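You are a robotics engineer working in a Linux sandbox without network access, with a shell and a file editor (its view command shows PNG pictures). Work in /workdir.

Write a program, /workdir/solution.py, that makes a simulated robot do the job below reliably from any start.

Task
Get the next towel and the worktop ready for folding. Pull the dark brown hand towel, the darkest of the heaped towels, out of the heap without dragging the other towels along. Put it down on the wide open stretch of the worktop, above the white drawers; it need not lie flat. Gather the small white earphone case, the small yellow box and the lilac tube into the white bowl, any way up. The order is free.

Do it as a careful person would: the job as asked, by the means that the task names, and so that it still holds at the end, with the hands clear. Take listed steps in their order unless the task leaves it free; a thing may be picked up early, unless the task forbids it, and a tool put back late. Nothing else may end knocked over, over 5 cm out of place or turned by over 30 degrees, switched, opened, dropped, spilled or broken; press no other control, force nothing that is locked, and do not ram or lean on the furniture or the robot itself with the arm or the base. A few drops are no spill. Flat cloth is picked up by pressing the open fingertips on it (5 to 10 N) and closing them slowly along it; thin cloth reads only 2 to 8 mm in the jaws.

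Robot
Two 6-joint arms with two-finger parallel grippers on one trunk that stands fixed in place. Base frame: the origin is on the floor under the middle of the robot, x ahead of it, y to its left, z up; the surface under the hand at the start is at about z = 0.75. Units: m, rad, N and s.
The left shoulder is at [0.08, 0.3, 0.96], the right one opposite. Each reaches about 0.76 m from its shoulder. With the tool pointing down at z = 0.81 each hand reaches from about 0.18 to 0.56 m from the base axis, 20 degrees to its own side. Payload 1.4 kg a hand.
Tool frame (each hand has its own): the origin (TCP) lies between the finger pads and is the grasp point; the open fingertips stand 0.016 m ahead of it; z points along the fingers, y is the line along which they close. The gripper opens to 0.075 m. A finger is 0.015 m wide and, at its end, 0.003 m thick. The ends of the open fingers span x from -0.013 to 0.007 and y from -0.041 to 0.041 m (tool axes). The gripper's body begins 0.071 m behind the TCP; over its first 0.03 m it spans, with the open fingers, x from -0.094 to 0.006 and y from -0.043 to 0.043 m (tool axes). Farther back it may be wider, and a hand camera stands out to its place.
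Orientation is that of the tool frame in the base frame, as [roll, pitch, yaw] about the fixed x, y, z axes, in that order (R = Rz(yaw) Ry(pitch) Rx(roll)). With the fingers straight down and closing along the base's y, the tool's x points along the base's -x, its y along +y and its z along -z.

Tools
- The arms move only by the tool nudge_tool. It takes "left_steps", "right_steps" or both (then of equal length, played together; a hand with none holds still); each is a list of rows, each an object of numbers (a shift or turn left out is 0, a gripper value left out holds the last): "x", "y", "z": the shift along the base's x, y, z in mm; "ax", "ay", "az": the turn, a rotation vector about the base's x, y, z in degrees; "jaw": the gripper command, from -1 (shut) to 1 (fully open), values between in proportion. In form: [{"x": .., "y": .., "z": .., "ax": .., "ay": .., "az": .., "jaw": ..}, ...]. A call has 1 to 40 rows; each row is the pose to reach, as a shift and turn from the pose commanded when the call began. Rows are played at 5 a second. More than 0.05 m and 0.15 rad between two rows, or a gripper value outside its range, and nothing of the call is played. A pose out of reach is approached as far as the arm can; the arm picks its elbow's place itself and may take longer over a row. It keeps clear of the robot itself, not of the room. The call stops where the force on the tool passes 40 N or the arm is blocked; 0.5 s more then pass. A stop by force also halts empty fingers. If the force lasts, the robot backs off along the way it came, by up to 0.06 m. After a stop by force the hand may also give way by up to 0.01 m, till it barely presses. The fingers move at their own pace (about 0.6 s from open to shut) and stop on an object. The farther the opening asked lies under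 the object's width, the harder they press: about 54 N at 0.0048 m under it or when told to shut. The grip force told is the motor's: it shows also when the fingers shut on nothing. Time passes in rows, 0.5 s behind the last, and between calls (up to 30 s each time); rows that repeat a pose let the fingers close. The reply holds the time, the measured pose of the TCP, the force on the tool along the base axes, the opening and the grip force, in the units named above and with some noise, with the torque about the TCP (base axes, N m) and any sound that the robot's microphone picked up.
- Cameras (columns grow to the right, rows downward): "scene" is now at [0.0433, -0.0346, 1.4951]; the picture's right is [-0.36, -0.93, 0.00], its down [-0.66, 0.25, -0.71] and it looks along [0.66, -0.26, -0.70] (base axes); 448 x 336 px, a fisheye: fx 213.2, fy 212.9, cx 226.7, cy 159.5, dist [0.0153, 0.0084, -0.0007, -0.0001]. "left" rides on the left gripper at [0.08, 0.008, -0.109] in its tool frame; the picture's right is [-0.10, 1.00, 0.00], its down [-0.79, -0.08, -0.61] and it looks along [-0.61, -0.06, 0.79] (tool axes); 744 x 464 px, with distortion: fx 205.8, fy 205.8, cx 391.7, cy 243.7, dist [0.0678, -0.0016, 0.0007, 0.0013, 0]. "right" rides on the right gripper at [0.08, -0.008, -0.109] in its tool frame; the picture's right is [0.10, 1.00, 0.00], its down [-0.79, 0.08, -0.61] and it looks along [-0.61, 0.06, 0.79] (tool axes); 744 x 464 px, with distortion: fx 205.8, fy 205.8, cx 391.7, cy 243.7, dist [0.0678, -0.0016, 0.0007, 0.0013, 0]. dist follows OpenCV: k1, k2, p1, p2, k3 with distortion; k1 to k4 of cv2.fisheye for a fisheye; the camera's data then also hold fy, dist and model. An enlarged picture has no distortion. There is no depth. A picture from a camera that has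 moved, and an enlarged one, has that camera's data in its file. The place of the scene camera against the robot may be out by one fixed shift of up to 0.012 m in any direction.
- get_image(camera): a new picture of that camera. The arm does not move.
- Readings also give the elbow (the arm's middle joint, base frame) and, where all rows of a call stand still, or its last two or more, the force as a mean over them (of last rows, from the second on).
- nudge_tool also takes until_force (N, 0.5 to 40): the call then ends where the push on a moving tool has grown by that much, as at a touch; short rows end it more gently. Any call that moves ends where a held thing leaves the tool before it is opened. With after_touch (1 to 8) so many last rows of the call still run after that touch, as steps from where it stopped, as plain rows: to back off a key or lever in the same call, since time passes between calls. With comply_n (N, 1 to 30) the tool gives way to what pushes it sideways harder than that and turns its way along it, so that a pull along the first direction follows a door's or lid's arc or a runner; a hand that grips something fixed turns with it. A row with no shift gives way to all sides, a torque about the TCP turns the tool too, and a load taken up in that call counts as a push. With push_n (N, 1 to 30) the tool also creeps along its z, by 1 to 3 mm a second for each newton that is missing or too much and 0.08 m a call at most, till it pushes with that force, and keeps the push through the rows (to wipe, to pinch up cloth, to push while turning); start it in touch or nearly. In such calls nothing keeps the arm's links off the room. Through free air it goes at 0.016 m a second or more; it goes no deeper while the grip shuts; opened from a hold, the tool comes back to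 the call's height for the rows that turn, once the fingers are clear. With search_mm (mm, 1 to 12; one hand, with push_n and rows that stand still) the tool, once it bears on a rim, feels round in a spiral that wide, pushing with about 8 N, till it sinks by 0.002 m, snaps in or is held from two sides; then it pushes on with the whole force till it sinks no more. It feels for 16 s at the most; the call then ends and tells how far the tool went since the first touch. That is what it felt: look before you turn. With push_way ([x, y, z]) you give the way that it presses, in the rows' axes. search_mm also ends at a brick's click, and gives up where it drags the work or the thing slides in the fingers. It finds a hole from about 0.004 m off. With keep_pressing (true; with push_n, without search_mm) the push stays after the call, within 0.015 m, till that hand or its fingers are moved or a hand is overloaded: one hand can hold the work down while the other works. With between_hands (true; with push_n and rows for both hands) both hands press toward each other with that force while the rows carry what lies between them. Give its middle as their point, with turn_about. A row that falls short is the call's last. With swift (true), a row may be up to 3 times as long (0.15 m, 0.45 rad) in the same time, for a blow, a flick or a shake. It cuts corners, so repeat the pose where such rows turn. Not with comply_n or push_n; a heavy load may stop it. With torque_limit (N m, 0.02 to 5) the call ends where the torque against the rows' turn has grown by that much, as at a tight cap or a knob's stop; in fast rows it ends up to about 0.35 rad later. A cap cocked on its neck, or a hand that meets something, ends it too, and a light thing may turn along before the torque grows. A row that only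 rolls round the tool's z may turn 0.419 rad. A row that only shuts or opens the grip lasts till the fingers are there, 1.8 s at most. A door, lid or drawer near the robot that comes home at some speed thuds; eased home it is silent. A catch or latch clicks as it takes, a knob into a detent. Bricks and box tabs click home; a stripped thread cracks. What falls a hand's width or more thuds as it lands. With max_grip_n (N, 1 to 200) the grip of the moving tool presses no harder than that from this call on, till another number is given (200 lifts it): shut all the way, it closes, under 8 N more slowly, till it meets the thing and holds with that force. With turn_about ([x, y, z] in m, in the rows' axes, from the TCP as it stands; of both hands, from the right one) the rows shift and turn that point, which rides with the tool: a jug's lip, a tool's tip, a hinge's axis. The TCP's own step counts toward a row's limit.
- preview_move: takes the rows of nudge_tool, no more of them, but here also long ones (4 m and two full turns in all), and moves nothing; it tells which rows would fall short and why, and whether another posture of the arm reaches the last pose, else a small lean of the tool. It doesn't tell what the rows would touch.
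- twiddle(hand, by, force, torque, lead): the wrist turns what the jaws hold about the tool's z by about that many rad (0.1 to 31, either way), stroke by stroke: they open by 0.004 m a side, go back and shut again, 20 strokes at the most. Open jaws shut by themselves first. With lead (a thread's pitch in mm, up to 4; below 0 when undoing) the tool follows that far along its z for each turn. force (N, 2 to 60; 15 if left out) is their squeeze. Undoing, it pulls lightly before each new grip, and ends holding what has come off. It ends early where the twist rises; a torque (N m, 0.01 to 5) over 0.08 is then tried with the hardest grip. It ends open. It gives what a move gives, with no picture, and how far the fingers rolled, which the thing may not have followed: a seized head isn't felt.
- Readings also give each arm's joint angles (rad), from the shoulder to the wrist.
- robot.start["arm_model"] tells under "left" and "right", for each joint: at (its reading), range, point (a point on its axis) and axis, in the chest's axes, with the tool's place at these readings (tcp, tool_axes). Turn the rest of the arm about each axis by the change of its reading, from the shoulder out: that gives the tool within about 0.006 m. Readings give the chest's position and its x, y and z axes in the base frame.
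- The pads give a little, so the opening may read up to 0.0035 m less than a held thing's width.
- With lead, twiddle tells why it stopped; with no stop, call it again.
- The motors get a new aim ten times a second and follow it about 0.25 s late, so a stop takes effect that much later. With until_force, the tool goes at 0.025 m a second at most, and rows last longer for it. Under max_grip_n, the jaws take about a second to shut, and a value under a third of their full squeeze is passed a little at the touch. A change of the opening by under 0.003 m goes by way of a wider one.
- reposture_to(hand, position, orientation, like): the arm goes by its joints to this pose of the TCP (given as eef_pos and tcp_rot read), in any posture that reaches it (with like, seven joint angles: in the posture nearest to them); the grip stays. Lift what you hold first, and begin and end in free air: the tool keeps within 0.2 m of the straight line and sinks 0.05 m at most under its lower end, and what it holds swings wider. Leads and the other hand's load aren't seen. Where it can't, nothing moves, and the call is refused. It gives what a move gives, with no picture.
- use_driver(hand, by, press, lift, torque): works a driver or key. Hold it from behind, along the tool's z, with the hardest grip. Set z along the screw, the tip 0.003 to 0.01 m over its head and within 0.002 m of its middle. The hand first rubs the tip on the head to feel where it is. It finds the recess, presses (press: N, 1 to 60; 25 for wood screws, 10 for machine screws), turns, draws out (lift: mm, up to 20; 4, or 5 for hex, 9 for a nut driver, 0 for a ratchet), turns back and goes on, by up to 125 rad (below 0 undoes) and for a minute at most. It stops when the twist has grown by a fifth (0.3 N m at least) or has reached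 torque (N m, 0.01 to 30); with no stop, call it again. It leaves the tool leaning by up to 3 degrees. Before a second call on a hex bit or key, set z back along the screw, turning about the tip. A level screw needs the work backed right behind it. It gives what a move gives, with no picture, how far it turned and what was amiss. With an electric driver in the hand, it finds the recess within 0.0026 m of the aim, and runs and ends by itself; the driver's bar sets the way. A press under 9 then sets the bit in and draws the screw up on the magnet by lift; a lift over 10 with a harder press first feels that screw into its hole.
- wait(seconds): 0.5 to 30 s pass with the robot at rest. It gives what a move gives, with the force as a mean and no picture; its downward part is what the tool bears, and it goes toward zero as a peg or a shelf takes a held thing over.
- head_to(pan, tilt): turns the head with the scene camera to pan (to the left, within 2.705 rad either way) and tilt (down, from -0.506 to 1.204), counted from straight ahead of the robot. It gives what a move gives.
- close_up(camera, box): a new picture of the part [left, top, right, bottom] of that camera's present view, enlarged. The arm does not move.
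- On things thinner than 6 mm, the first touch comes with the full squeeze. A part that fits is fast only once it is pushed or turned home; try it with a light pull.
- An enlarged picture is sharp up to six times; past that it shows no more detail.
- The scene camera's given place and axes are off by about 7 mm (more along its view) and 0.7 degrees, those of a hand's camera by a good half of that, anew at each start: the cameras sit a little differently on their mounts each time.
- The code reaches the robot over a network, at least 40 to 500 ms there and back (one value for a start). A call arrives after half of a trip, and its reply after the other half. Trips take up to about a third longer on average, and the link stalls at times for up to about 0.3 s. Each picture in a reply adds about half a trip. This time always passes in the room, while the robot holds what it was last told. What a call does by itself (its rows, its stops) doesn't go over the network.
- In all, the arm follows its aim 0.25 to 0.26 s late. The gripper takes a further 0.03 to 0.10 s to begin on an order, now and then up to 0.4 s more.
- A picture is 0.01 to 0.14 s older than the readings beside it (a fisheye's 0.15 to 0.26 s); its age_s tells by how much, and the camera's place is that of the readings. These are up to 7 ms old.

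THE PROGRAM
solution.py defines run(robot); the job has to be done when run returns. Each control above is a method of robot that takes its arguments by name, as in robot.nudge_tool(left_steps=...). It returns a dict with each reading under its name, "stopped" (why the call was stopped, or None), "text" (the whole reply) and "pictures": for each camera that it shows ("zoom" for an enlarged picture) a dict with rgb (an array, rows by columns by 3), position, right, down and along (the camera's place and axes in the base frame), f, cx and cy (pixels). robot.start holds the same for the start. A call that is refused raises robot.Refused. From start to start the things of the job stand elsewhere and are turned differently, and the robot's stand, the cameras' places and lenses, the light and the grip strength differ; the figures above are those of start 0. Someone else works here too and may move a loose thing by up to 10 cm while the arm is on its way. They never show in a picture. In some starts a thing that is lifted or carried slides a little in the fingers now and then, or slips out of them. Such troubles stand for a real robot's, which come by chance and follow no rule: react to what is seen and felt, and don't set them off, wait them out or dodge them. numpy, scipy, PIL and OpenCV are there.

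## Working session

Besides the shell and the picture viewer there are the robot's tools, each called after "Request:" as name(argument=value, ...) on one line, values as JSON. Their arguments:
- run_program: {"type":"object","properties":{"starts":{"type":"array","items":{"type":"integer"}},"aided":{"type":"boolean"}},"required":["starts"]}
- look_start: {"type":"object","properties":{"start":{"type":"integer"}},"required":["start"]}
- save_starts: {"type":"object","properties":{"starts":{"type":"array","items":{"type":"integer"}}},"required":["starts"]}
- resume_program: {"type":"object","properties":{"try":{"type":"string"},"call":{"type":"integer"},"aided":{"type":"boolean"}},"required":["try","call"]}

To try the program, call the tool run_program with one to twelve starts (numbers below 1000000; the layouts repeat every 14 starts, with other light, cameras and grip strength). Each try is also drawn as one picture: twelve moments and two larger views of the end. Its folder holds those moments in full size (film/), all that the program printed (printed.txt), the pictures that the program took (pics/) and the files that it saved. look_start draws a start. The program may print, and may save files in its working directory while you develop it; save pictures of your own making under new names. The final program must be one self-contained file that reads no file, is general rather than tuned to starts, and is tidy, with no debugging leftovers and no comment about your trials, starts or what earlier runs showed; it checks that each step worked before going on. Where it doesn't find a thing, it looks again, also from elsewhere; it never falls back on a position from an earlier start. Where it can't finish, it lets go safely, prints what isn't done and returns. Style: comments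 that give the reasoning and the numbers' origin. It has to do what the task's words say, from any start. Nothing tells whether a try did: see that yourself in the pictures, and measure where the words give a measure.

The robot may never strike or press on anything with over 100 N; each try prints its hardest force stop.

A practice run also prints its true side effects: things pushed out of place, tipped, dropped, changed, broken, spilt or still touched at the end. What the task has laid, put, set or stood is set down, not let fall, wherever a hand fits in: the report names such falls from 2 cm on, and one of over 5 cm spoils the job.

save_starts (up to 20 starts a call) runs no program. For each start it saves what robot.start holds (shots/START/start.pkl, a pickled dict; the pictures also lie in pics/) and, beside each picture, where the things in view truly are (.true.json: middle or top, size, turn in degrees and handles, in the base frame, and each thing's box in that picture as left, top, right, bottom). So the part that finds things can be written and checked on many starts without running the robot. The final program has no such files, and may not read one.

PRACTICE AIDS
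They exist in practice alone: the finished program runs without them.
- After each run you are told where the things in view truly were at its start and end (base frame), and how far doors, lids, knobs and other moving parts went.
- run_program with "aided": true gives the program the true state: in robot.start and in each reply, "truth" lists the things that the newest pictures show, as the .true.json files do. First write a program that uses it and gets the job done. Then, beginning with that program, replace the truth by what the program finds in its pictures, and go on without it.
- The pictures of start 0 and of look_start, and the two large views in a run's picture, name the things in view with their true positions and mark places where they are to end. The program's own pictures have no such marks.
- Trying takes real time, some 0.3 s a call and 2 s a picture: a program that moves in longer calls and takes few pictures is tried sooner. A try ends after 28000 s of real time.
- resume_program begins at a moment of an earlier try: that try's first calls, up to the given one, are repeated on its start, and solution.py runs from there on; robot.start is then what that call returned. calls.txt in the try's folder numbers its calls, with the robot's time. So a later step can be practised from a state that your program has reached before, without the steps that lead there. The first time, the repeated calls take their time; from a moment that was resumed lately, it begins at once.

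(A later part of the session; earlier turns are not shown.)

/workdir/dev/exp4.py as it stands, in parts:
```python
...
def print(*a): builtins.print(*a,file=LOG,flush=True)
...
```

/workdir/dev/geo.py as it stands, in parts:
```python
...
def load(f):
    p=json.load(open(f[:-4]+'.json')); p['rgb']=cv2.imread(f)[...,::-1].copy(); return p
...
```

```bash
cd /workdir && cat src/90_debug.py && cat build.sh && cat runs/024_start108/log.txt | cut -c1-220 | head -80
```

```text
# ================================================================== development logging
import time as _time
_LOG = open("log.txt", "w")
_T0 = _time.time()
np.set_printoptions(precision=3, suppress=True, linewidth=200)
_STATE = {"truth": {}, "t": 0}
def _log(*a):
    print(f"[{_STATE['t']:6.1f} r{_time.time()-_T0:5.0f}]", *a, file=_LOG, flush=True)
def _fmt(v):
    if isinstance(v, Kind): return v.name.split()[-1]
    if isinstance(v, Arm): return v.side
    if isinstance(v, Pose):
        z = v.axes[:, 2]; return f"P({v.xyz} lean {np.degrees(np.arccos(np.clip(-z[2],-1,1))):.0f} hd {np.degrees(np.arctan2(-v.axes[0,1], v.axes[1,1])):.0f})"
    if isinstance(v, dict): return "pic" if "rgb" in v else "dict"
    if isinstance(v, tuple): return "(" + ", ".join(map(_fmt, v)) + ")"
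    if isinstance(v, list): return "[" + ", ".join(map(_fmt, v)) + "]"
    if isinstance(v, (float, np.floating)): return f"{v:.3f}"
    if isinstance(v, np.ndarray): return str(v) if v.size < 5 else "arr"
    if isinstance(v, Job): return ""
    return str(v)
def _wrap(owner, name):
    f = owner[name] if isinstance(owner, dict) else getattr(owner, name)
    def g(*a, **k):
        r = f(*a, **k); _log(name, *[_fmt(x) for x in a], "->", _fmt(r)); return r
    if isinstance(owner, dict): owner[name] = g
    else: setattr(owner, name, g)
for _n in ("find_thing", "find_bowl", "find_hem", "plan_grasp", "plan_release"): _wrap(globals(), _n)
for _n in ("choose_spot", "towel_lies_at", "straddle", "search"): _wrap(Job, _n)
class _Spy:
    def __init__(s, r): s._r = r; s.start = r.start; s.Refused = r.Refused; s.n = 0
    def __getattr__(s, name):
        def f(**k):
            try: rep = getattr(s._r, name)(**k); s.n += 1
            except BaseException as e:
                _log("EXCEPTION", name, type(e), isinstance(e, s.Refused), e); raise
            _STATE["t"] = rep.get("time_s", _STATE["t"])
            if name == "nudge_tool":
                h = "left" if "left_steps" in k else "right"
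                _log(f"#{s.n}", h, len(k[h + "_steps"]), "rows at", np.array(rep[h + "_eef_pos"]), "w", rep[h + "_width"], "g", rep[h + "_finger_force"], "F", rep[h + "_ft_force"], rep["stopped"] or "", rep.get("sound") or "")
            elif name == "preview_move":
                if "short" in rep["text"]: _log(f"#{s.n}", "PREVIEW", rep["text"])
            else:
                _log(f"#{s.n}", name, k)
            for t in rep.get("truth", []):
                if any(w in t["name"] for w in ("earphone", "yellow pl", "lilac hand", "white bowl", "towel")) and "centre" in t:
                    old = _STATE["truth"].get(t["name"])
                    if old is None or np.linalg.norm(np.array(old) - t["centre"]) > 0.003:
                        _log("      TRUTH", t["name"], t["centre"], "yaw", t.get("yaw"), "tilt", t.get("tilt")); _STATE["truth"][t["name"]] = t["centre"]
            return rep
        return f
_run = run
def run(robot):
    if NO_TOWEL:
        Job.move_towel = lambda self: (self.find_towel(), self.choose_spot("right"))
    if NO_THINGS:
        Job.gather = Job.survey
    _run(_Spy(robot))

PLACE = 0
_run2 = _run
def _place(robot):
    """Test set-up: put the case near the chest."""
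    rng = np.random.default_rng(int(robot.start["pictures"]["scene"]["rgb"].sum()) + PLACE)
    x, y, yaw = rng.uniform(*PLACE_X), rng.uniform(-0.29, -0.19), rng.uniform(0, np.pi)
    _log("PLACE", x, y, np.degrees(yaw))
    job = Job(robot); job.survey(); arm = job.arms["right"]
    others = [s.xy for k, s in job.lying.items() if k is not CASE]
    ys = [v for v in np.arange(-0.31, -0.19, 0.01) if min(length(o - (px, v)) for o in others for px in (0.25, 0.3, 0.35, 0.4)) > 0.075]
    y = min(ys, key=lambda v: abs(v - y)) if ys else -0.33
    g, _ = job.straddle(arm, CASE)
    arm.set_jaws(0, 0, 0, max_grip_n=20)
    arm.line(raised(arm.aim, 0.1))
    turn = half_turn(yaw - g.yaw) + (g.yaw + np.pi) % (2 * np.pi) - np.pi
    turn = half_turn(turn) - g.yaw
    goal = Pose(at((0.255, y), g.pose.xyz[2] + 0.002), rot("Z", (turn,)) @ g.pose.axes)
    arm.swing(raised(goal, 0.1)); arm.trim(); arm.line(*landing(goal), step=0.015)
    arm.set_jaws(0.06); arm.line(raised(goal, 0.09)); arm.set_jaws(0.02)
    push = Pose(at((0.305, y), 0.772), aimed(0, -0.62))
    arm.swing(raised(push, 0.06)); arm.trim()
    seen = find_thing(arm.look(), CASE, np.array([0.255, y]), 0.04)
    if seen: push = Pose(at((seen.xy[0] + 0.05, seen.xy[1]), 0.772), push.axes)
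    arm.line(raised(push, 0.06), push, Pose(at((x + 0.03, push.xyz[1]), 0.772), push.axes), step=0.008)
    arm.line(raised(arm.aim, 0.11, np.array([0.7, 0, 1])))
    job.park()
    robot.start = robot.wait(seconds=0.5); robot.get_image(camera="scene")
    _log("PLACED ======================================", _STATE["truth"].get("white earphone case"))
    print("placed", _STATE["truth"].get("white earphone case"))
def _run(robot):
    if PLACE: _place(robot)
    _run2(robot)
#!/bin/bash
# usage: build.sh final | debug [NO_TOWEL=1] [NO_THINGS=1]
cd /workdir
cat src/10_head.py src/20_see.py src/30_arm.py src/40_plan.py src/50_job.py > solution.py
if [ "$1" != final ]; then cat src/90_debug.py >> solution.py; echo "NO_TOWEL=NO_THINGS=0" >> solution.py; for a in "${@:2}"; do echo "$a" >> solution.py; done; fi
python3 -m py_compile solution.py && wc -l solution.py
[   0.0 r    0] PLACE 0.18588951632978146 -0.27579347858168757 36.59914960642255
[   0.0 r    0]       TRUTH dark brown hand towel [0.309, -0.806, 0.763] yaw None tilt None
[   0.0 r    0]       TRUTH white earphone case [0.267, -0.209, 0.763] yaw -158.0 tilt 0
[   0.0 r    0]       TRUTH white bowl [0.547, -0.043, 0.781] yaw 47.0 tilt 0
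[   0.0 r    0]       TRUTH yellow plaster box [0.391, -0.151, 0.763] yaw 38.0 tilt 0
[   0.0 r    0]       TRUTH lilac hand cream tube [0.457, -0.22, 0.758] yaw 23.0 tilt 0
[   0.0 r    0]       TRUTH slate grey hand towel [0.172, -0.77, 0.816] yaw None tilt None
[   3.5 r    4] #2 right 14 rows at [ 0.037 -0.597  1.02 ] w 0.075 g 0.2 F [1.2, -0.6, -0.5]  
[   3.5 r    4]       TRUTH dark mauve bath towel [0.141, -0.84, 0.792] yaw None tilt None
[   3.5 r    4]       TRUTH mauve grey bath towel [0.117, -0.922, 0.827] yaw None tilt None
[   3.5 r    4]       TRUTH face towel carton [-0.276, -0.787, 0.789] yaw -135.0 tilt 0
[   5.5 r    6] #4 left 6 rows at [0.237 0.447 1.02 ] w 0.075 g 0.1 F [3.5, 0.4, 2.2]  
[   6.8 r    8] #5 head_to {'pan': -0.1, 'tilt': 0.95}
[   6.8 r    9] #6 close_up {'camera': 'scene', 'box': [117, 50, 337, 270]}
[   6.8 r   11] find_bowl pic [0.35 0.  ] 0.500 -> ([ 0.556 -0.035], 0.750, [-0.002 -0.001], 0.925)
[   6.8 r   11] find_thing pic case [0.35 0.  ] 0.500 ([ 0.556 -0.035], 0.750, [-0.002 -0.001], 0.925) -> ([ 0.272 -0.202], 0.314, 1.122)
[   6.8 r   12] find_thing pic box [0.35 0.  ] 0.500 ([ 0.556 -0.035], 0.750, [-0.002 -0.001], 0.925) -> ([ 0.399 -0.145], 2.199, 0.945)
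[   6.8 r   12] find_thing pic tube [0.35 0.  ] 0.500 ([ 0.556 -0.035], 0.750, [-0.002 -0.001], 0.925) -> ([ 0.464 -0.211], 1.937, 0.933)
[   6.8 r   12] plan_grasp right case ([ 0.272 -0.202], 0.314, 1.122) ([ 0.556 -0.035], 0.750, [-0.002 -0.001], 0.925) [(box, [ 0.399 -0.145], 2.199, 0.026), (tube, [ 0.464 -0.211], 1.937, 0.016)] None -> (P([ 0.272 -0.2
[  10.9 r   15] #7 right 1 rows at [ 0.038 -0.598  1.02 ] w 0.065 g 0.0 F [0.4, 3.9, -0.7]  
[  15.1 r   20] #9 right 17 rows at [ 0.271 -0.201  0.89 ] w 0.065 g 0.2 F [2.5, 1.1, 0.8]  
[  15.1 r   22] #10 get_image {'camera': 'right'}
[  15.1 r   22] find_thing pic case [ 0.272 -0.202] 0.130 ([ 0.556 -0.035], 0.750, [-0.002 -0.001], 0.925) -> ([ 0.261 -0.208], 0.471, 1.178)
[  15.1 r   22] plan_grasp right case ([ 0.261 -0.208], 0.471, 1.178) ([ 0.556 -0.035], 0.750, [-0.002 -0.001], 0.925) [(box, [ 0.399 -0.145], 2.199, 0.026), (tube, [ 0.464 -0.211], 1.937, 0.016)] arr -> (P([ 0.261 -0.20
[  17.2 r   24] #12 right 5 rows at [ 0.261 -0.205  0.825] w 0.065 g 0.0 F [1.5, 0.9, 2.0]  
[  17.2 r   26] #13 get_image {'camera': 'right'}
[  17.2 r   26] find_thing pic case [ 0.261 -0.208] 0.040 -> ([ 0.262 -0.209], 0.419, 0.914)
[  17.2 r   26] plan_grasp right case ([ 0.262 -0.209], 0.419, 0.914) ([ 0.556 -0.035], 0.750, [-0.002 -0.001], 0.925) [(box, [ 0.399 -0.145], 2.199, 0.026), (tube, [ 0.464 -0.211], 1.937, 0.016)] arr -> (P([ 0.262 -0.20
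[  20.1 r   29] #15 right 9 rows at [ 0.264 -0.206  0.77 ] w 0.065 g 0.0 F [-1.2, 0.5, 2.1]  
[  20.1 r   30] #16 get_image {'camera': 'right'}
[  20.1 r   30] find_thing pic case [ 0.262 -0.209] 0.040 -> ([ 0.264 -0.209], 0.419, 1.127)
[  20.1 r   30] straddle  right case -> ((P([ 0.262 -0.209  0.768] lean 10 hd 24), [0. 0. 1.], 0.419, case, 0.065, 0.524), -0.001)
[  23.4 r   33] #17 right 3 rows at [ 0.263 -0.208  0.768] w 0.0306 g 17.4 F [0.8, -0.2, 0.1]  
[  24.9 r   36] #19 right 4 rows at [ 0.26  -0.209  0.864] w 0.0306 g 17.3 F [3.1, 0.4, -2.6]  
[  24.9 r   36]       TRUTH white earphone case [0.263, -0.209, 0.858] yaw -158.0 tilt 1
[  26.0 r   38] #21 right 2 rows at [ 0.254 -0.278  0.871] w 0.0306 g 16.9 F [1.4, 1.5, -0.5]  
[  26.0 r   38]       TRUTH white earphone case [0.256, -0.276, 0.865] yaw -146.0 tilt 1
[  29.0 r   45] #23 right 11 rows at [ 0.257 -0.277  0.771] w 0.0306 g 16.7 F [-1.0, -0.3, 2.3]  
[  29.0 r   45]       TRUTH white earphone case [0.26, -0.276, 0.766] yaw -145.0 tilt 0
[  30.1 r   47] #24 right 1 rows at [ 0.257 -0.278  0.771] w 0.0595 g 0.0 F [-0.9, -0.6, 1.6]  
[  30.1 r   47]       TRUTH white earphone case [0.26, -0.276, 0.763] yaw -146.0 tilt 0
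[  31.4 r   49] #26 right 3 rows at [ 0.251 -0.279  0.858] w 0.0595 g 0.1 F [2.2, -0.2, -2.1]  
[  34.0 r   51] #27 right 1 rows at [ 0.252 -0.279  0.86 ] w 0.0196 g 0.1 F [1.0, 1.0, -1.1]  
[  36.1 r   55] #29 right 7 rows at [ 0.305 -0.281  0.836] w 0.0196 g 0.0 F [-5.7, -0.6, 1.9]  
[  36.1 r   56] #30 get_image {'camera': 'right'}
[  36.1 r   56] find_thing pic case [ 0.255 -0.28 ] 0.040 -> ([ 0.252 -0.276], 0.681, 1.193)
[  41.2 r   61] #32 right 20 rows at [ 0.214 -0.279  0.771] w 0.0196 g 0.0 F [3.0, -0.9, -2.4]  
[  41.2 r   61]       TRUTH white earphone case [0.183, -0.287, 0.763] yaw -130.0 tilt 0
[  42.9 r   63] #34 right 5 rows at [ 0.293 -0.276  0.882] w 0.0196 g 0.1 F [-4.7, 0.4, -1.0]  
[  46.8 r   67] #36 right 16 rows at [ 0.037 -0.598  1.014] w 0.0196 g 0.0 F [0.5, 0.3, -2.6]  
[  48.0 r   68] #37 wait {'seconds': 0.5}
[  48.0 r   70] #38 get_image {'camera': 'scene'}
[  48.0 r   70] PLACED ====================================== [0.183, -0.287, 0.763]
[  49.0 r   71] #40 right 1 rows at [ 0.037 -0.6    1.021] w 0.0196 g 0.0 F [-0.5, 3.8, -3.2]  
[  50.0 r   72] #42 left 1 rows at [0.236 0.447 1.02 ] w 0.075 g 0.0 F [0.4, -0.8, -1.7]  
[  51.1 r   73] #43 head_to {'pan': -0.1, 'tilt': 0.95}
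[  51.1 r   74] #44 close_up {'camera': 'scene', 'box': [117, 50, 337, 270]}
[  51.1 r   76] find_bowl pic [0.35 0.  ] 0.500 -> ([ 0.556 -0.035], 0.751, [ 0.    -0.001], 0.947)
[  51.1 r   76] find_thing pic case [0.35 0.  ] 0.500 ([ 0.556 -0.035], 0.751, [ 0.    -0.001], 0.947) -> None
[  51.1 r   77] find_thing pic box [0.35 0.  ] 0.500 ([ 0.556 -0.035], 0.751, [ 0.    -0.001], 0.947) -> ([ 0.399 -0.145], 2.199, 0.938)
[  51.1 r   77] find_thing pic tube [0.35 0.  ] 0.500 ([ 0.556 -0.035], 0.751, [ 0.    -0.001], 0.947) -> ([ 0.464 -0.212], 1.937, 0.942)
[  55.7 r   80] #45 head_to {'pan': 0.55, 'tilt': 0.95}
[  55.7 r   82] #46 close_up {'camera': 'scene', 'box': [117, 50, 337, 270]}
[  55.7 r   83] find_thing pic case [0.35 0.  ] 0.500 ([ 0.556 -0.035], 0.751, [ 0.    -0.001], 0.947) -> None
[  58.9 r   85] #47 head_to {'pan': -0.75, 'tilt': 0.95}
[  58.9 r   86] #48 close_up {'camera': 'scene', 'box': [117, 50, 337, 270]}
[  58.9 r   87] find_thing pic case [0.35 0.  ] 0.500 ([ 0.556 -0.035], 0.751, [ 0.    -0.001], 0.947) -> None
[  61.1 r   88] #49 right 1 rows at [ 0.037 -0.599  1.023] w 0.075 g 0.1 F [-0.1, -0.7, -0.3]  
[  66.0 r   94] #51 right 20 rows at [ 0.579 -0.226  0.963] w 0.075 g 0.1 F [-11.9, -1.5, -4.2]  
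[  67.7 r   97] #53 right 5 rows at [ 0.555 -0.037  0.94 ] w 0.075 g 0.1 F [8.0, 4.3, 2.3]  
[  67.7 r   98] #54 get_image {'camera': 'right'}
[  67.7 r   99] find_thing pic case [ 0.556 -0.035] 0.220 ([ 0.556 -0.035], 0.751, [ 0.    -0.001], 0.947) -> None
[  67.7 r   99] find_thing pic case [ 0.556 -0.035] 0.070 ([ 0.556 -0.035], 0.751, [ 0.    -0.001], 0.947) -> None
[  69.6 r  100] #55 right 1 rows at [ 0.555 -0.037  0.94 ] w 0.075 g 0.1 F [2.1, 1.5, 1.8]  
[  72.7 r  103] #57 right 12 rows at [ 0.262 -0.25   0.939] w 0.075 g 0.0 F [3.4, 2.7, 1.1]  
[  72.7 r  105] #58 get_image {'camera': 'right'}
[  72.7 r  106] find_thing pic case [ 0.22 -0.25] 0.220 ([ 0.556 -0.035], 0.751, [ 0.    -0.001], 0.947) -> ([ 0.187 -0.289], 0.942, 1.138)
[  72.7 r  106] search  case -> None
[  72.7 r  106] plan_grasp right case ([ 0.187 -0.289], 0.942, 1.138) ([ 0.556 -0.035], 0.751, [ 0.    -0.001], 0.947) [(box, [ 0.399 -0.145], 2.199, 0.026), (tube, [ 0.464 -0.212], 1.937, 0.016)] None -> (P([ 0.188 -0.2
[  72.7 r  106] plan_grasp left case ([ 0.187 -0.289], 0.942, 1.138) ([ 0.556 -0.035], 0.751, [ 0.    -0.001], 0.947) [(box, [ 0.399 -0.145], 2.199, 0.026), (tube, [ 0.464 -0.212], 1.937, 0.016)] None -> None
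```

```bash
cd /workdir && cat src/20_see.py
```

```text
# ------------------------------------------------------------------ pictures

def project(pic, points):
    """Pixel (column, row) of base-frame points; NaN where the lens cannot see them."""
    rays = np.asarray(points, float) - pic["position"]
    x, y, z = (rays @ np.asarray(pic[axis]) for axis in ("right", "down", "along"))
    if pic.get("model") == "fisheye":
        off_axis = np.hypot(x, y) + 1e-12
        angle = np.arctan2(off_axis, z)
        bent = angle * (1 + sum(k * angle ** (2 * i + 2) for i, k in enumerate(pic["dist"])))
        u, v = x * bent / off_axis, y * bent / off_axis
    else:
        # Past 68 degrees off the axis the distortion polynomial no longer holds.
        z = np.where(np.hypot(x, y) < 2.5 * z, z, np.nan)
        u, v = x / z, y / z
        if "dist" in pic:
            k1, k2, p1, p2, k3 = pic["dist"]
            r2 = u * u + v * v
            gain = 1 + r2 * (k1 + r2 * (k2 + r2 * k3))
            u, v = (u * gain + 2 * p1 * u * v + p2 * (r2 + 2 * u * u),
                    v * gain + 2 * p2 * u * v + p1 * (r2 + 2 * v * v))
    return np.stack([pic["cx"] + pic["f"] * u, pic["cy"] + pic.get("fy", pic["f"]) * v], -1)


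class Plan:
    """A picture laid onto a level plane: a square map, rows along x, columns along y.

    light, red and blue are logarithms relative to the worktop's own colour (red
    and blue against green), which takes out exposure and colour cast.
    """

    def __init__(self, pic, centre, half, z, cell):
        self.eye, self.z, self.cell = np.asarray(pic["position"]), z, cell
        steps = np.arange(-round(half / cell), round(half / cell) + 1) * cell
        self.xy = np.stack(np.meshgrid(steps, steps, indexing="ij"), -1) + centre
        pixels = np.nan_to_num(project(pic, at(self.xy, z)) - 0.5, nan=-9).astype(np.float32)
        rows, columns = pic["rgb"].shape[:2]
        self.seen = np.all((pixels >= 1) & (pixels <= (columns - 2, rows - 2)), -1)
        calm = cv2.GaussianBlur(pic["rgb"].astype(np.float32), (0, 0), 0.6)
        logs = np.log(2 + cv2.remap(calm, pixels[..., 0], pixels[..., 1], cv2.INTER_LINEAR))
        self.light = logs.mean(-1)
        self.red, self.blue = logs[..., 0] - logs[..., 1], logs[..., 2] - logs[..., 1]
        # The worktop is the commonest of the bright surfaces in any map made here.
        if self.seen.any():
            bright = self.seen & (self.light > np.percentile(self.light[self.seen], 90) - 0.5)
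            for layer in (self.light, self.red, self.blue):
                layer -= np.median(layer[bright])

    def sample(self, layer, xy):
        """A layer's values at base-frame places."""
        cells = np.moveaxis((xy - self.xy[0, 0]) / self.cell, -1, 0)
        return ndimage.map_coordinates(np.asarray(layer, np.float32), cells, order=1)

    def cast(self, points):
        """Where points in space show in this map."""
        rays = points - self.eye
        return self.eye[:2] + rays[..., :2] * (self.z - self.eye[2]) / rays[..., 2:]

    def smooth(self, layer, metres):
        return cv2.GaussianBlur(layer.astype(np.float32), (0, 0), metres / self.cell)

    def disc(self, metres):
        size = 2 * max(1, round(metres / self.cell)) + 1
        return cv2.getStructuringElement(cv2.MORPH_ELLIPSE, (size, size))

    def grow(self, mask, metres):
        return cv2.dilate(mask.astype(np.uint8), self.disc(metres)) > 0

    def without_specks(self, mask, metres):
        return self.grow(~self.grow(~mask, metres), metres)

    def distance_to(self, mask):
        return cv2.distanceTransform((~mask).astype(np.uint8), cv2.DIST_L2, 5) * self.cell

    def dark(self):
        """Fingers, towels and gaps: under half as bright as the worktop."""
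        return self.smooth(self.light, 0.0015) < -0.75

    def yellow(self):
        """0 to 1.  The box has blue -0.95 and red 0.16; the wooden floor blue -0.2."""
        return np.clip((-self.smooth(self.blue, 0.001) - 0.3) / 0.3, 0, 1) * (self.light > -1.3)

    def lilac(self):
        """0 to 1.  The tube has red 0.10, blue 0.20 and light -0.2; the towels are darker."""
        tint = self.smooth(self.red + self.blue, 0.0015)
        bluish = self.smooth(self.blue, 0.0015) > 0.03
        return np.clip((tint - 0.08) / 0.14, 0, 1) * bluish * (self.light > -0.9)

    def rise(self, layer, blur):
        """By how much a layer rises for each millimetre along x and along y."""
        return np.stack(np.gradient(self.smooth(layer, blur), self.cell * 1000))

    def edges(self, layer, faint, ignore=False):
        """A layer's rise, levelled to about 1 where it beats `faint`.

        Levelling makes a faint edge all round count for more than a strong bit of one.
        """
        rise = self.rise(layer, 0.0012)
        rise /= np.sqrt((rise ** 2).sum(0) + faint ** 2)
        return rise * ~self.grow(~self.seen | ignore, 0.002)

    def facing(self, edges, slack):
        """For each of 16 headings: how strongly an edge within `slack` rises that way."""
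        strength = np.hypot(*edges) + 1e-6
        layers = []
        for x, y in direction(np.arange(16) * np.pi / 8):
            # The fourth power of the cosine leaves half at 33 degrees off the heading.
            agree = np.clip((edges[0] * x + edges[1] * y) / strength, 0, 1)
            layer = (strength * agree ** 4).astype(np.float32)
            layers.append(cv2.dilate(layer, self.disc(slack)) if slack else layer)
        return np.array(layers)

    def peaks(self, score, allowed, count):
        """The places of the best few local maxima of a score."""
        score = np.where(allowed & self.seen, score, -1).astype(np.float32)
        tops = np.argwhere((score == cv2.dilate(score, self.disc(0.02))) & (score > 0))
        return [self.xy[cell] for cell in sorted(map(tuple, tops), key=lambda c: -score[c])[:count]]


def match_outline(plan, layers, corners, count, strict=True):
    """For each cell, 0 to 1: how well edges that rise inward follow a convex outline there.

    A thing in full view has edges on every side: if strict, the weakest third counts for half.
    """
    ring = cv2.convexHull(corners.astype(np.float32), clockwise=False)[:, 0].astype(float)
    ring = np.vstack([ring, ring[:1]])
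    way = np.r_[0, np.cumsum(length(np.diff(ring, axis=0)))]
    marks = np.linspace(0, way[-1], count, endpoint=False)
    points = np.stack([np.interp(marks, way, ring[:, i]) for i in (0, 1)], -1)
    inward = turned(np.roll(points, -1, 0) - np.roll(points, 1, 0), np.pi / 2)
    faces = np.round(heading(inward) / (np.pi / 8)).astype(int) % 16
    moved = [cv2.warpAffine(layers[face], np.array([[1, 0, -y], [0, 1, -x]]), layers.shape[1:])
             for face, (x, y) in zip(faces, points / plan.cell)]
    each = count // 6
    sixths = np.array([sum(moved[i:i + each]) / each for i in range(0, count, each)])
    weakest = (sixths + np.roll(sixths, 1, 0)).min(0) / 2
    return (sixths.mean(0) + weakest) / 2 if strict else sixths.mean(0)


# ------------------------------------------------------------------ the small things

def outline_of(kind, extra=0.0):
    """The rounded rectangle that a thing shows from above, its length along x."""
    inner = (np.array([kind.length, kind.width]) - kind.margin + extra) / 2 - kind.corner
    return np.array([np.sign(direction(quarter + np.pi / 4)) * inner
                     + kind.corner * direction(quarter + part)
                     for quarter in np.arange(4) * np.pi / 2 for part in (0, np.pi / 4, np.pi / 2)])


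def thing_edges(plan, kind):
    """Box and tube have their colour; the white case only the contact shadow round it."""
    if kind is not CASE:
        return plan.edges(plan.yellow() if kind is BOX else plan.lilac(), 0.06)
    coloured = plan.grow(plan.yellow() + plan.lilac() > 0.5, 0.002)
    # Grain and soft shadows rise by under 0.02 a mm, the case's edge by 0.03 to 0.15.
    return plan.edges(np.maximum(plan.light, -0.9), 0.025, coloured)


def socket_bonus(plan):
    """0 to 0.3 for small dark marks, like the 8 x 3 mm socket on top of the case.

    Under the hand's shadow a part of the case's outline fades, but the socket never does.
    """
    light = plan.smooth(plan.light, 0.0008)
    closed = cv2.morphologyEx(light, cv2.MORPH_CLOSE, plan.disc(0.004))
    return 0.3 * np.clip(plan.smooth(closed - light, 0.001) / 0.25, 0, 1) * (closed > -0.5)


def clutter(plan, seen):
    """The fine detail in a ring 22 to 45 mm round the case, leaving out the fingers and things.

    It is under 0.011 on the worktop, and about 0.025 at the drawers' handles and edges.
    """
    detail = np.abs(plan.smooth(plan.light, 0.0008) - plan.smooth(plan.light, 0.003))
    known = plan.without_specks(plan.dark(), 0.003) | (plan.yellow() + plan.lilac() > 0.5)
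    away = length(np.maximum(np.abs(turned(plan.xy - seen.xy, -seen.yaw)) - (0.02, 0.01), 0))
    ring = (away > 0.022) & (away < 0.045) & ~plan.grow(known | ~plan.seen, 0.008)
    return detail[ring].mean() if ring.any() else 0.03


def fit_thing(pic, kind, near, floor):
    """Fit the thing's solid outline, as this camera would see it, within 15 mm of a guess."""
    plan = Plan(pic, near, 0.07, floor + kind.height / 2, 0.001)
    edges = thing_edges(plan, kind)
    loose = plan.facing(edges, 0.002)
    sharp = (loose + plan.facing(edges, 0)) / 2
    # Rounded things show less of their height than a sharp box does.
    heights = (floor + kind.corner / 2, floor + kind.height - kind.corner / 2)
    bonus = np.where(length(plan.xy - near) < 0.015, 0.0, -2.0)
    if kind is CASE:
        top = plan.cast(at(near, floor + kind.height)) - near
        bonus += plan.sample(socket_bonus(plan), plan.xy + top)

    def fit(yaw, layers):
        solid = np.vstack([at(turned(outline_of(kind), yaw) + near, z) for z in heights])
        score = match_outline(plan, layers, plan.cast(solid) - near, 36) + bonus
        best = np.unravel_index(score.argmax(), score.shape)
        return Seen(plan.xy[best], yaw, score[best])

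    rough = best_of(fit(yaw, sharp) for yaw in np.radians(np.arange(0, 180, 12)))
    fine = best_of(fit(rough.yaw + turn, sharp) for turn in np.radians((-6, -3, 0, 3, 6)))
    doubt = 25 * max(0, clutter(plan, fine) - 0.01) if kind is CASE and floor == TABLE else 0
    return fine._replace(score=fit(fine.yaw, loose).score - doubt)


def find_thing(pic, kind, centre, radius, bowl=None, inside=False):
    """The best match for a small thing within a circle, or None.

    Given a bowl, only what shows beside its opening counts, or else only what shows inside.
    """
    floor = TABLE + FLOOR_HEIGHT * inside
    plan = Plan(pic, centre, radius + 0.04, floor + kind.height / 2, 0.002)
    layers = plan.facing(thing_edges(plan, kind), 0.004)
    score = np.max([match_outline(plan, layers, turned(outline_of(kind, 0.003), yaw), 24)
                    for yaw in np.radians(np.arange(0, 180, 18))], axis=0)
    if kind is CASE:
        score += cv2.dilate(socket_bonus(plan), plan.disc(0.012))
    where = length(plan.xy - centre) <= radius
    if bowl:
        middle, rim = plan.cast(at([bowl.xy, bowl.xy + (RIM_RADIUS, 0)], TABLE + RIM_HEIGHT))
        where &= (length(plan.xy - middle) < length(rim - middle)) == inside
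    guesses = plan.peaks(score, where, 8 if kind is CASE and radius > 0.15 else 3)
    fits = [fit_thing(pic, kind, guess, floor) for guess in guesses]
    # A thing in full view scores 0.8 to 1.2, one half hidden 0.6, and the case in the shadow
    # right under the hand 0.5.  Marks on the worktop stay under 0.55, shadows in the bowl
    # under 0.66, and a wide search also meets handles and such, which reach 0.7.
    least = 0.75 if radius > 0.15 else 0.58
    if kind is CASE and radius < 0.1:
        least = 0.68 if inside else 0.46
    return best_of(fit for fit in fits if fit.score > least)


def find_bowl(pic, centre, radius, pivot=None):
    """The bowl within a circle, or None: a sharp edge on a ring of the rim's size.

    A hand camera is tilted against its reading, about the TCP (the pivot), and sags
    unread on a stretched arm.  Both change the rim's outline and are fitted with it, so
    that the result tells where the bowl is for this hand.
    """
    plan = Plan(pic, centre, radius + 0.15, TABLE + RIM_HEIGHT, 0.002)
    # Only sharp edges count, whichever way they rise: the shading inside is soft.
    fine, coarse = (plan.rise(np.maximum(plan.light, -0.6), blur) for blur in (0.0012, 0.004))
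    sharp = np.maximum(np.hypot(*fine) - np.hypot(*coarse), 0)
    edges = fine / (np.hypot(*fine) + 1e-6) * sharp / np.hypot(sharp, 0.005)
    edges *= ~plan.grow(~plan.seen | plan.dark() | (plan.yellow() > 0.5), 0.004)
    # Edges that rise inward, to the white rim, count for more than those that fall.
    stages = [plan.facing(edges, slack) for slack in (0.008, 0.006, 0.004, 0.002, 0)]
    stages = [np.maximum(layers, 0.7 * np.roll(layers, 8, 0)) for layers in stages]
    outward = direction(np.arange(64) * np.pi / 32)
    faces = (np.arange(64) + 34) // 4 % 16
    # How far off a guess may be: x, y, height, radius, and the tilt about x and y.
    doubt = np.array([0.015, 0.015, 0.003, 0.002, 0.01, 0.01] if pivot is None else
                     [0.015, 0.015, 0.008, 0.001, 0.08, 0.08])

    def support(draws, layers):
        points = at(draws[:, None, :2] + draws[:, None, 3:4] * outward, draws[:, None, 2])
        about = draws[:, None, :3] if pivot is None else pivot
        points = about + (points - about) @ rot("XY", draws[:, 4:].T).transpose(0, 2, 1)
        cells = np.round((plan.cast(points) - plan.xy[0, 0]) / plan.cell).astype(int)
        rows, columns = np.moveaxis(np.clip(cells, 0, len(plan.xy) - 1), -1, 0)
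        return layers[faces, rows, columns].mean(1)

    def refine(guess):
        """Cross-entropy search: draw fits at random, keep the best, narrow down."""
        chance = np.random.default_rng(0)
        first = mean = np.r_[guess, plan.z + 0.005 * (pivot is not None), RIM_RADIUS, 0, 0]
        spread = np.diag(doubt ** 2)
        for layers in stages:
            for _ in range(3):
                draws = chance.multivariate_normal(mean, spread + np.diag(doubt / 40) ** 2, 2000)
                strain = (((draws - first) / doubt)[:, 2:] ** 2).sum(1)
                kept = draws[np.argsort(0.01 * strain - support(draws, layers))[:60]]
                mean, spread = kept.mean(0), 1.5 * np.cov(kept.T)
        return Bowl(mean[:2], mean[2] - RIM_HEIGHT, mean[4:], support(mean[None], stages[3])[0])

    rough = match_outline(plan, stages[0], RIM_RADIUS * outward, 36, strict=False)
    guesses = plan.peaks(rough, length(plan.xy - centre) <= radius, 3)
    fits = [refine(guess) for guess in guesses + [centre]]
    if pivot is not None:
        # A ring far from where the bowl was last seen must fit the better by more.
        fits = [fit._replace(score=fit.score - 1.5 * max(0, length(fit.xy - centre) - 0.04))
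                for fit in fits]
    # The rim scores 0.62 to 0.95; the worktop's marks and ill-fitting rings under 0.5.
    return best_of(fit for fit in fits if fit.score > 0.55)


def levelled(pic, bowl, pivot):
    """A hand camera's picture with its place and axes put right by the fit of the bowl."""
    tilt = rot("XY", bowl.tilt)
    axes = {axis: pic[axis] @ tilt for axis in ("right", "down", "along")}
    position = pivot + (pic["position"] - pivot) @ tilt + (TABLE - bowl.foot) * UP
    return dict(pic, position=position, **axes)


# ------------------------------------------------------------------ the towel

def towel_masks(plan):
    """Where the map is dark, where the brown towel shows, and where the other towels do.

    Brown has red 0.06 and blue 0.02.  The slate and mauve towels have blue 0.12, the
    robot's dark parts no red or no blue, and the floor in the gaps blue -0.15.  The
    light's own tint varies by 0.04 over the room, so the worktop close by is the measure.
    """
    dark = plan.dark() & plan.seen
    bare = plan.seen & (plan.light > -0.3) & (np.hypot(plan.red, plan.blue) < 0.08)

    def mean_over(layer, mask, metres):
        return plan.smooth(layer * mask, metres) / (plan.smooth(mask, metres) + 1e-3)

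    red, blue = (mean_over(layer, dark, 0.007) - mean_over(layer, bare, 0.04)
                 for layer in (plan.red, plan.blue))
    brown = dark & (red > 0.02) & (blue > -0.045) & (blue < 0.07)
    others = plan.without_specks(dark & (blue > 0.08), 0.008)
    return dark, plan.without_specks(brown, 0.006), others


def find_hem(pic, centre, radius, chosen=None):
    """Where to pinch the brown towel, and the heading of its edge there, or None.

    The best place is on a straight edge that lies on bare worktop, so that the fingers
    gather all its folds and no other towel, and 55 mm from a free corner, so that
    lifting it peels the towel out from under the others instead of hauling them.
    An edge that runs like the one already `chosen` counts for more, lest the hand dither.
    """
    plan = Plan(pic, centre, radius + 0.1, TABLE + 0.012, 0.002)
    dark, brown, others = towel_masks(plan)
    room = plan.distance_to(others)
    bare = plan.seen & (plan.light > -0.6)
    patch = np.array(list(product(np.linspace(-0.03, 0.03, 7), np.linspace(0.006, 0.06, 7))))
    found = []
    solid = plan.without_specks(~plan.without_specks(~dark, 0.004), 0.004).astype(np.uint8)
    for ring in cv2.findContours(solid, cv2.RETR_EXTERNAL, cv2.CHAIN_APPROX_NONE)[0]:
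        ring = plan.xy[ring[:, 0, 1], ring[:, 0, 0]]             # dark lies to the left
        way = np.r_[0, np.cumsum(length(np.diff(ring, axis=0)))]
        if way[-1] < 0.25:
            continue
        edge = np.stack([np.interp(np.arange(0, way[-1], 0.005), way, xs) for xs in ring.T], -1)

        def ahead(values, metres):
            return np.roll(values, -round(metres / 0.005), 0)

        bend = heading(ahead(edge, 0.025) - edge) - heading(edge - ahead(edge, -0.025))
        bend = (bend + np.pi) % (2 * np.pi) - np.pi              # positive round a corner
        yaw = heading(ahead(edge, 0.03) - ahead(edge, -0.03))
        along, inward = direction(yaw), direction(yaw + np.pi / 2)
        covered = edge[:, None] + patch[:, :1] * along[:, None] + patch[:, 1:] * inward[:, None]
        brownness = plan.sample(brown, covered).mean(1)
        pinch = edge + 0.025 * inward
        corner = np.clip(bend, 0, 1.6) * plan.sample(plan.seen, edge - 0.01 * inward)
        score = (2 * brownness + np.minimum(plan.sample(room, pinch) / 0.055, 1)
                 - ndimage.maximum_filter1d(np.abs(bend), 7, mode="wrap")
                 + 0.5 * np.maximum(ahead(corner, 0.055), ahead(corner, -0.055)))
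        if chosen:
            score += np.cos(yaw - chosen.yaw)
        usable = ((brownness > 0.5) & (plan.sample(room, pinch + 0.035 * inward) > 0.005)
                  & (plan.sample(bare, edge - 0.015 * inward) > 0.5)
                  & (length(pinch - centre) <= radius))
        found += [Seen(pinch[i], yaw[i], score[i]) for i in np.flatnonzero(usable)]
    return best_of(found)


def open_worktop(pic, centre, radius):
    """A coarse map, and for each cell how far the plain worktop reaches all round it."""
    plan = Plan(pic, centre, radius, TABLE, 0.005)
    light = plan.smooth(plan.light, 0.004)
    # The worktop's seams dip by under 0.05; the upstand at the wall and any thing by more.
    relief = np.abs(light - plan.smooth(light, 0.015)) > 0.06
    tinted = np.hypot(plan.smooth(plan.red, 0.008), plan.smooth(plan.blue, 0.008)) > 0.12
    return plan, plan.distance_to(~plan.seen | (light < -0.6) | relief | tinted)
```

```bash
cd /workdir && sed -n 80,135p runs/024_start108/log.txt | cut -c1-330 | sed 's/(\[ 0.556 -0.035\], 0.751, \[ 0.    -0.001\], 0.947)/BOWL/; s/\[(box.*0.016)\]/BLK/'; cat dev/feas.py
```

```text
[  72.7 r  106] plan_grasp left case ([ 0.187 -0.289], 0.942, 1.138) BOWL BLK None -> None
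[  72.7 r  106] plan_grasp right case ([ 0.187 -0.289], 0.942, 1.138) BOWL BLK None -> (P([ 0.188 -0.29   0.773] lean 31 hd 51), [0.339 0.467 1.   ], 0.942, case, 0.045, 2.367)
[  75.7 r  108] #59 right 1 rows at [ 0.261 -0.251  0.939] w 0.0469 g 0.1 F [1.2, 0.5, 0.6]  
[  78.3 r  110] #61 right 9 rows at [ 0.229 -0.233  0.899] w 0.045 g 0.1 F [-2.0, -2.9, 0.3]  
[  78.3 r  112] #62 get_image {'camera': 'right'}
[  78.3 r  112] find_thing pic case [ 0.187 -0.289] 0.130 BOWL -> ([ 0.181 -0.289], 0.995, 1.189)
[  78.3 r  112] plan_grasp right case ([ 0.181 -0.289], 0.995, 1.189) BOWL BLK arr -> (P([ 0.188 -0.293  0.78 ] lean 41 hd 41), [0.314 0.484 1.   ], 0.995, case, 0.045, 3.685)
[  80.7 r  115] #64 right 6 rows at [ 0.208 -0.269  0.837] w 0.045 g 0.0 F [2.1, 0.6, 0.9]  
[  80.7 r  116] #65 get_image {'camera': 'right'}
[  80.7 r  116] find_thing pic case [ 0.181 -0.289] 0.040 -> ([ 0.178 -0.288], 0.890, 1.039)
[  80.7 r  116] plan_grasp right case ([ 0.178 -0.288], 0.890, 1.039) BOWL BLK arr -> None
[  82.3 r  118] #68 right 2 rows at [ 0.19  -0.273  0.888] w 0.045 g 0.1 F [1.1, 0.6, -1.5]  
[  87.0 r  123] #70 right 20 rows at [ 0.088 -0.59   1.   ] w 0.045 g 0.0 F [-0.3, 1.0, -3.1]  
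[  88.2 r  124] #72 right 2 rows at [ 0.038 -0.599  1.016] w 0.045 g 0.1 F [-0.9, -3.1, -1.0]  
[  89.7 r  127] #73 head_to {'pan': -0.1, 'tilt': 0.95}
[  89.7 r  128] #74 close_up {'camera': 'scene', 'box': [117, 50, 337, 270]}
[  89.7 r  129] find_bowl pic [0.35 0.  ] 0.500 -> ([ 0.556 -0.035], 0.750, [-0. -0.], 0.943)
[  89.7 r  130] find_thing pic case [0.35 0.  ] 0.500 ([ 0.556 -0.035], 0.750, [-0. -0.], 0.943) -> None
[  89.7 r  130] find_thing pic box [0.35 0.  ] 0.500 ([ 0.556 -0.035], 0.750, [-0. -0.], 0.943) -> ([ 0.399 -0.145], 2.199, 0.942)
[  89.7 r  131] find_thing pic tube [0.35 0.  ] 0.500 ([ 0.556 -0.035], 0.750, [-0. -0.], 0.943) -> ([ 0.464 -0.211], 1.937, 0.937)
[  94.1 r  134] #75 head_to {'pan': 0.55, 'tilt': 0.95}
[  94.1 r  136] #76 close_up {'camera': 'scene', 'box': [117, 50, 337, 270]}
[  94.1 r  136] find_thing pic case [0.35 0.  ] 0.500 ([ 0.556 -0.035], 0.750, [-0. -0.], 0.943) -> None
[  97.1 r  138] #77 head_to {'pan': -0.75, 'tilt': 0.95}
[  97.1 r  140] #78 close_up {'camera': 'scene', 'box': [117, 50, 337, 270]}
[  97.1 r  140] find_thing pic case [0.35 0.  ] 0.500 ([ 0.556 -0.035], 0.750, [-0. -0.], 0.943) -> None
[  99.3 r  142] #79 right 1 rows at [ 0.037 -0.6    1.018] w 0.075 g 0.2 F [0.4, -1.7, 0.0]  
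[ 104.0 r  146] #81 right 20 rows at [ 0.267 -0.387  0.957] w 0.075 g 0.0 F [2.1, -0.9, 2.2]  
[ 106.1 r  148] #83 right 7 rows at [ 0.26  -0.291  0.929] w 0.075 g 0.0 F [4.4, -0.3, 1.9]  
[ 106.1 r  150] #84 get_image {'camera': 'right'}
[ 106.1 r  150] find_thing pic case [ 0.178 -0.288] 0.130 ([ 0.556 -0.035], 0.750, [-0. -0.], 0.943) -> ([ 0.184 -0.291], 0.942, 1.003)
[ 106.1 r  150] search  case -> None
[ 106.1 r  150] plan_grasp right case ([ 0.184 -0.291], 0.942, 1.003) ([ 0.556 -0.035], 0.750, [-0. -0.], 0.943) BLK None -> (P([ 0.187 -0.293  0.775] lean 32 hd 48), [0.339 0.467 1.   ], 0.942, case, 0.045, 2.521)
[ 106.1 r  150] plan_grasp left case ([ 0.184 -0.291], 0.942, 1.003) ([ 0.556 -0.035], 0.750, [-0. -0.], 0.943) BLK None -> None
[ 106.1 r  150] plan_grasp right case ([ 0.184 -0.291], 0.942, 1.003) ([ 0.556 -0.035], 0.750, [-0. -0.], 0.943) BLK None -> (P([ 0.187 -0.293  0.775] lean 32 hd 48), [0.339 0.467 1.   ], 0.942, case, 0.045, 2.521)
[ 108.7 r  152] #85 right 1 rows at [ 0.26  -0.29   0.929] w 0.0445 g 0.0 F [1.2, 0.3, 0.0]  
[ 111.1 r  154] #87 right 8 rows at [ 0.228 -0.24   0.894] w 0.0445 g 0.1 F [-4.7, -2.8, 0.3]  
[ 111.1 r  155] #88 get_image {'camera': 'right'}
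[ 111.1 r  156] find_thing pic case [ 0.184 -0.291] 0.130 ([ 0.556 -0.035], 0.750, [-0. -0.], 0.943) -> ([ 0.181 -0.288], 0.995, 1.182)
[ 111.1 r  156] plan_grasp right case ([ 0.181 -0.288], 0.995, 1.182) ([ 0.556 -0.035], 0.750, [-0. -0.], 0.943) BLK arr -> (P([ 0.188 -0.292  0.78 ] lean 41 hd 41), [0.314 0.484 1.   ], 0.995, case, 0.045, 3.602)
[ 113.3 r  157] #90 right 5 rows at [ 0.206 -0.269  0.839] w 0.0445 g 0.1 F [-0.3, 0.6, 2.1]  
[ 113.3 r  159] #91 get_image {'camera': 'right'}
[ 113.3 r  159] find_thing pic case [ 0.181 -0.288] 0.040 -> ([ 0.179 -0.288], 0.995, 1.013)
[ 113.3 r  159] plan_grasp right case ([ 0.179 -0.288], 0.995, 1.013) ([ 0.556 -0.035], 0.750, [-0. -0.], 0.943) BLK arr -> None
[ 114.9 r  161] #94 right 2 rows at [ 0.186 -0.273  0.889] w 0.0445 g 0.1 F [2.5, 0.7, -1.2]  
[ 119.6 r  165] #96 right 20 rows at [ 0.085 -0.592  0.997] w 0.0445 g 0.1 F [-1.1, 3.8, -4.0]  
[ 120.8 r  167] #98 right 2 rows at [ 0.035 -0.601  1.016] w 0.0445 g 0.0 F [0.3, 4.4, -3.6]  
[ 122.3 r  168] #99 head_to {'pan': -0.1, 'tilt': 0.95}
[ 122.3 r  169] #100 close_up {'camera': 'scene', 'box': [117, 50, 337, 270]}
[ 122.3 r  170] find_bowl pic [0.35 0.  ] 0.500 -> ([ 0.556 -0.035], 0.750, [-0.001 -0.001], 0.948)
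[ 122.3 r  171] find_thing pic case [0.35 0.  ] 0.500 ([ 0.556 -0.035], 0.750, [-0.001 -0.001], 0.948) -> None
[ 122.3 r  172] find_thing pic box [0.35 0.  ] 0.500 ([ 0.556 -0.035], 0.750, [-0.001 -0.001], 0.948) -> ([ 0.399 -0.145], 2.199, 0.944)
[ 122.3 r  172] find_thing pic tube [0.35 0.  ] 0.500 ([ 0.556 -0.035], 0.750, [-0.001 -0.001], 0.948) -> ([ 0.464 -0.212], 1.937, 0.930)
[ 126.8 r  175] #101 head_to {'pan': 0.55, 'tilt': 0.95}
[ 126.8 r  176] #102 close_up {'camera': 'scene', 'box': [117, 50, 337, 270]}
[ 126.8 r  177] find_thing pic case [0.35 0.  ] 0.500 ([ 0.556 -0.035], 0.750, [-0.001 -0.001], 0.948) -> None
import sys; sys.path.insert(0,'/workdir')
import solution as S, numpy as np, time
bowl=S.Bowl(np.array([0.51,0.04]),0.75,np.zeros(2),1)
t=time.time()
for y in (-0.3,-0.24,-0.16,-0.1):
  print('y',y)
  for x in (0.14,0.15,0.16,0.17,0.18,0.19,0.2,0.22,0.24):
    row=[]
    for yaw in range(0,180,20):
        seen=S.Seen(np.array([x,y]),np.radians(yaw),1)
        g=[(S.plan_grasp(s,S.CASE,seen,bowl,[]),s) for s in ('right','left')]
        g=[a for a in g if a[0]]
        if not g: row.append('      -       '); continue
        b,s=min(g,key=lambda a:a[0].cost)
        z=b.pose.axes[:,2]; p=np.degrees(np.arctan2(z[:2]@S.direction(b.yaw),-z[2])); r=np.degrees(np.arcsin(z[:2]@S.direction(b.yaw+np.pi/2)))
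        row.append(f"{s[0]}{'/' if abs(b.way[:2]).max()>0 else '|'}{p:3.0f},{r:3.0f},{b.opening*1000:2.0f} {b.cost:.1f}"[:14].ljust(14))
    print(x,' '.join(row))
print(time.time()-t)
```

```bash
cd /workdir && grep -v TRUTH runs/024_start98/log.txt | cut -c1-400 | tail -12; cat dev/ed.py; python3 - <<'E'
import glob, json
import numpy as np
rows={}
for f in sorted(glob.glob('shots/*/pics/*scene*.true.json')):
    s=int(f.split('/')[1])
    if s>=14: continue
    d=json.load(open(f))
    d=d if isinstance(d,list) else d.get('things',d)
    print(s,[(t['name'].split()[-1],t.get('centre',[0,0])[:2]) for t in d if any(w in t['name'] for w in ('earphone','yellow pl','lilac hand','white bowl'))])
E
```

```text
[  30.3 r   47] #29 get_image {'camera': 'right'}
[  30.3 r   47] find_thing pic case [ 0.221 -0.191] 0.040 -> ([ 0.221 -0.191], 1.518, 1.009)
[  30.3 r   47] plan_grasp right case ([ 0.221 -0.191], 1.518, 1.009) ([ 0.627 -0.   ], 0.750, [ 0.    -0.001], 0.908) [(box, [ 0.424 -0.075], 2.409, 0.026), (tube, [ 0.515 -0.246], 1.466, 0.016)] arr -> (P([ 0.224 -0.191  0.774] lean 23 hd 91), [-0. -0.  1.], 1.518, case, 0.065, 1.048)
[  33.4 r   50] #31 right 9 rows at [ 0.226 -0.19   0.776] w 0.065 g 0.1 F [0.1, 0.0, 1.6]  
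[  33.4 r   52] #32 get_image {'camera': 'right'}
[  33.4 r   52] find_thing pic case [ 0.221 -0.191] 0.040 -> None
[  33.4 r   52] straddle  right case -> ((P([ 0.224 -0.191  0.774] lean 23 hd 91), [-0. -0.  1.], 1.518, case, 0.065, 1.048), -0.001)
[  39.5 r   58] #33 right 3 rows at [ 0.225 -0.191  0.774] w 0.0305 g 16.2 F [-1.1, 1.0, 3.0]  
[  41.2 r   62] #35 right 4 rows at [ 0.22  -0.193  0.871] w 0.0305 g 16.1 F [-0.8, -0.9, -3.9]  
[  41.2 r   63] #36 PREVIEW right hand would fall short: row 10, 11, 12, 13, 14, 15, 16, 17, 18, 19, 20 (row 10: the arm would meet the robot's body; short by 0.003 m and 0.157 rad; another posture of the arm reaches the last pose)
[  44.4 r   68] #37 right 20 rows at [ 0.209 -0.23   0.878] w 0.0305 g 16.5 F [-1.2, -0.3, 0.2]  
[  46.1 r   70] #38 wait {'seconds': 1}
def sub(f,a,b):
    f='/workdir/src/'+f
    s=open(f).read(); assert s.count(a)==1,(f,a,s.count(a)); open(f,'w').write(s.replace(a,b))
0 [('case', [0.285, -0.19]), ('bowl', [0.643, -0.007]), ('box', [0.438, -0.081]), ('tube', [0.531, -0.249])]
1 [('case', [0.38, -0.197]), ('bowl', [0.556, 0.002]), ('box', [0.444, -0.16]), ('tube', [0.329, -0.117])]
10 [('case', [0.267, -0.209]), ('bowl', [0.547, -0.043]), ('box', [0.391, -0.151]), ('tube', [0.457, -0.22])]
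11 [('case', [0.308, -0.18]), ('bowl', [0.482, -0.004]), ('box', [0.319, -0.074]), ('tube', [0.35, -0.255])]
12 [('case', [0.391, -0.107]), ('bowl', [0.52, 0.151]), ('box', [0.336, -0.057]), ('tube', [0.508, -0.115])]
13 [('case', [0.319, -0.066]), ('bowl', [0.506, 0.062]), ('box', [0.308, -0.165]), ('tube', [0.442, -0.22])]
2 [('case', [0.234, -0.282]), ('bowl', [0.485, 0.067]), ('box', [0.353, -0.076]), ('tube', [0.457, -0.178])]
3 [('case', [0.366, -0.054]), ('bowl', [0.508, 0.107]), ('box', [0.327, -0.172]), ('tube', [0.487, -0.203])]
4 [('case', [0.369, 0.077]), ('bowl', [0.34, 0.253]), ('box', [0.293, 0.108]), ('tube', [0.466, 0.031])]
5 [('case', [0.247, -0.134]), ('bowl', [0.494, 0.083]), ('box', [0.334, -0.095]), ('tube', [0.408, -0.262])]
6 [('case', [0.268, -0.255]), ('bowl', [0.473, 0.094]), ('box', [0.351, -0.108]), ('tube', [0.373, -0.229])]
7 [('case', [0.344, -0.177]), ('bowl', [0.53, 0.065]), ('box', [0.388, -0.05]), ('tube', [0.47, -0.182])]
8 [('case', [0.3, -0.171]), ('bowl', [0.481, 0.03]), ('box', [0.374, -0.064]), ('tube', [0.391, -0.184])]
9 [('case', [0.249, -0.222]), ('bowl', [0.511, 0.038]), ('box', [0.361, -0.047]), ('tube', [0.306, -0.156])]
```

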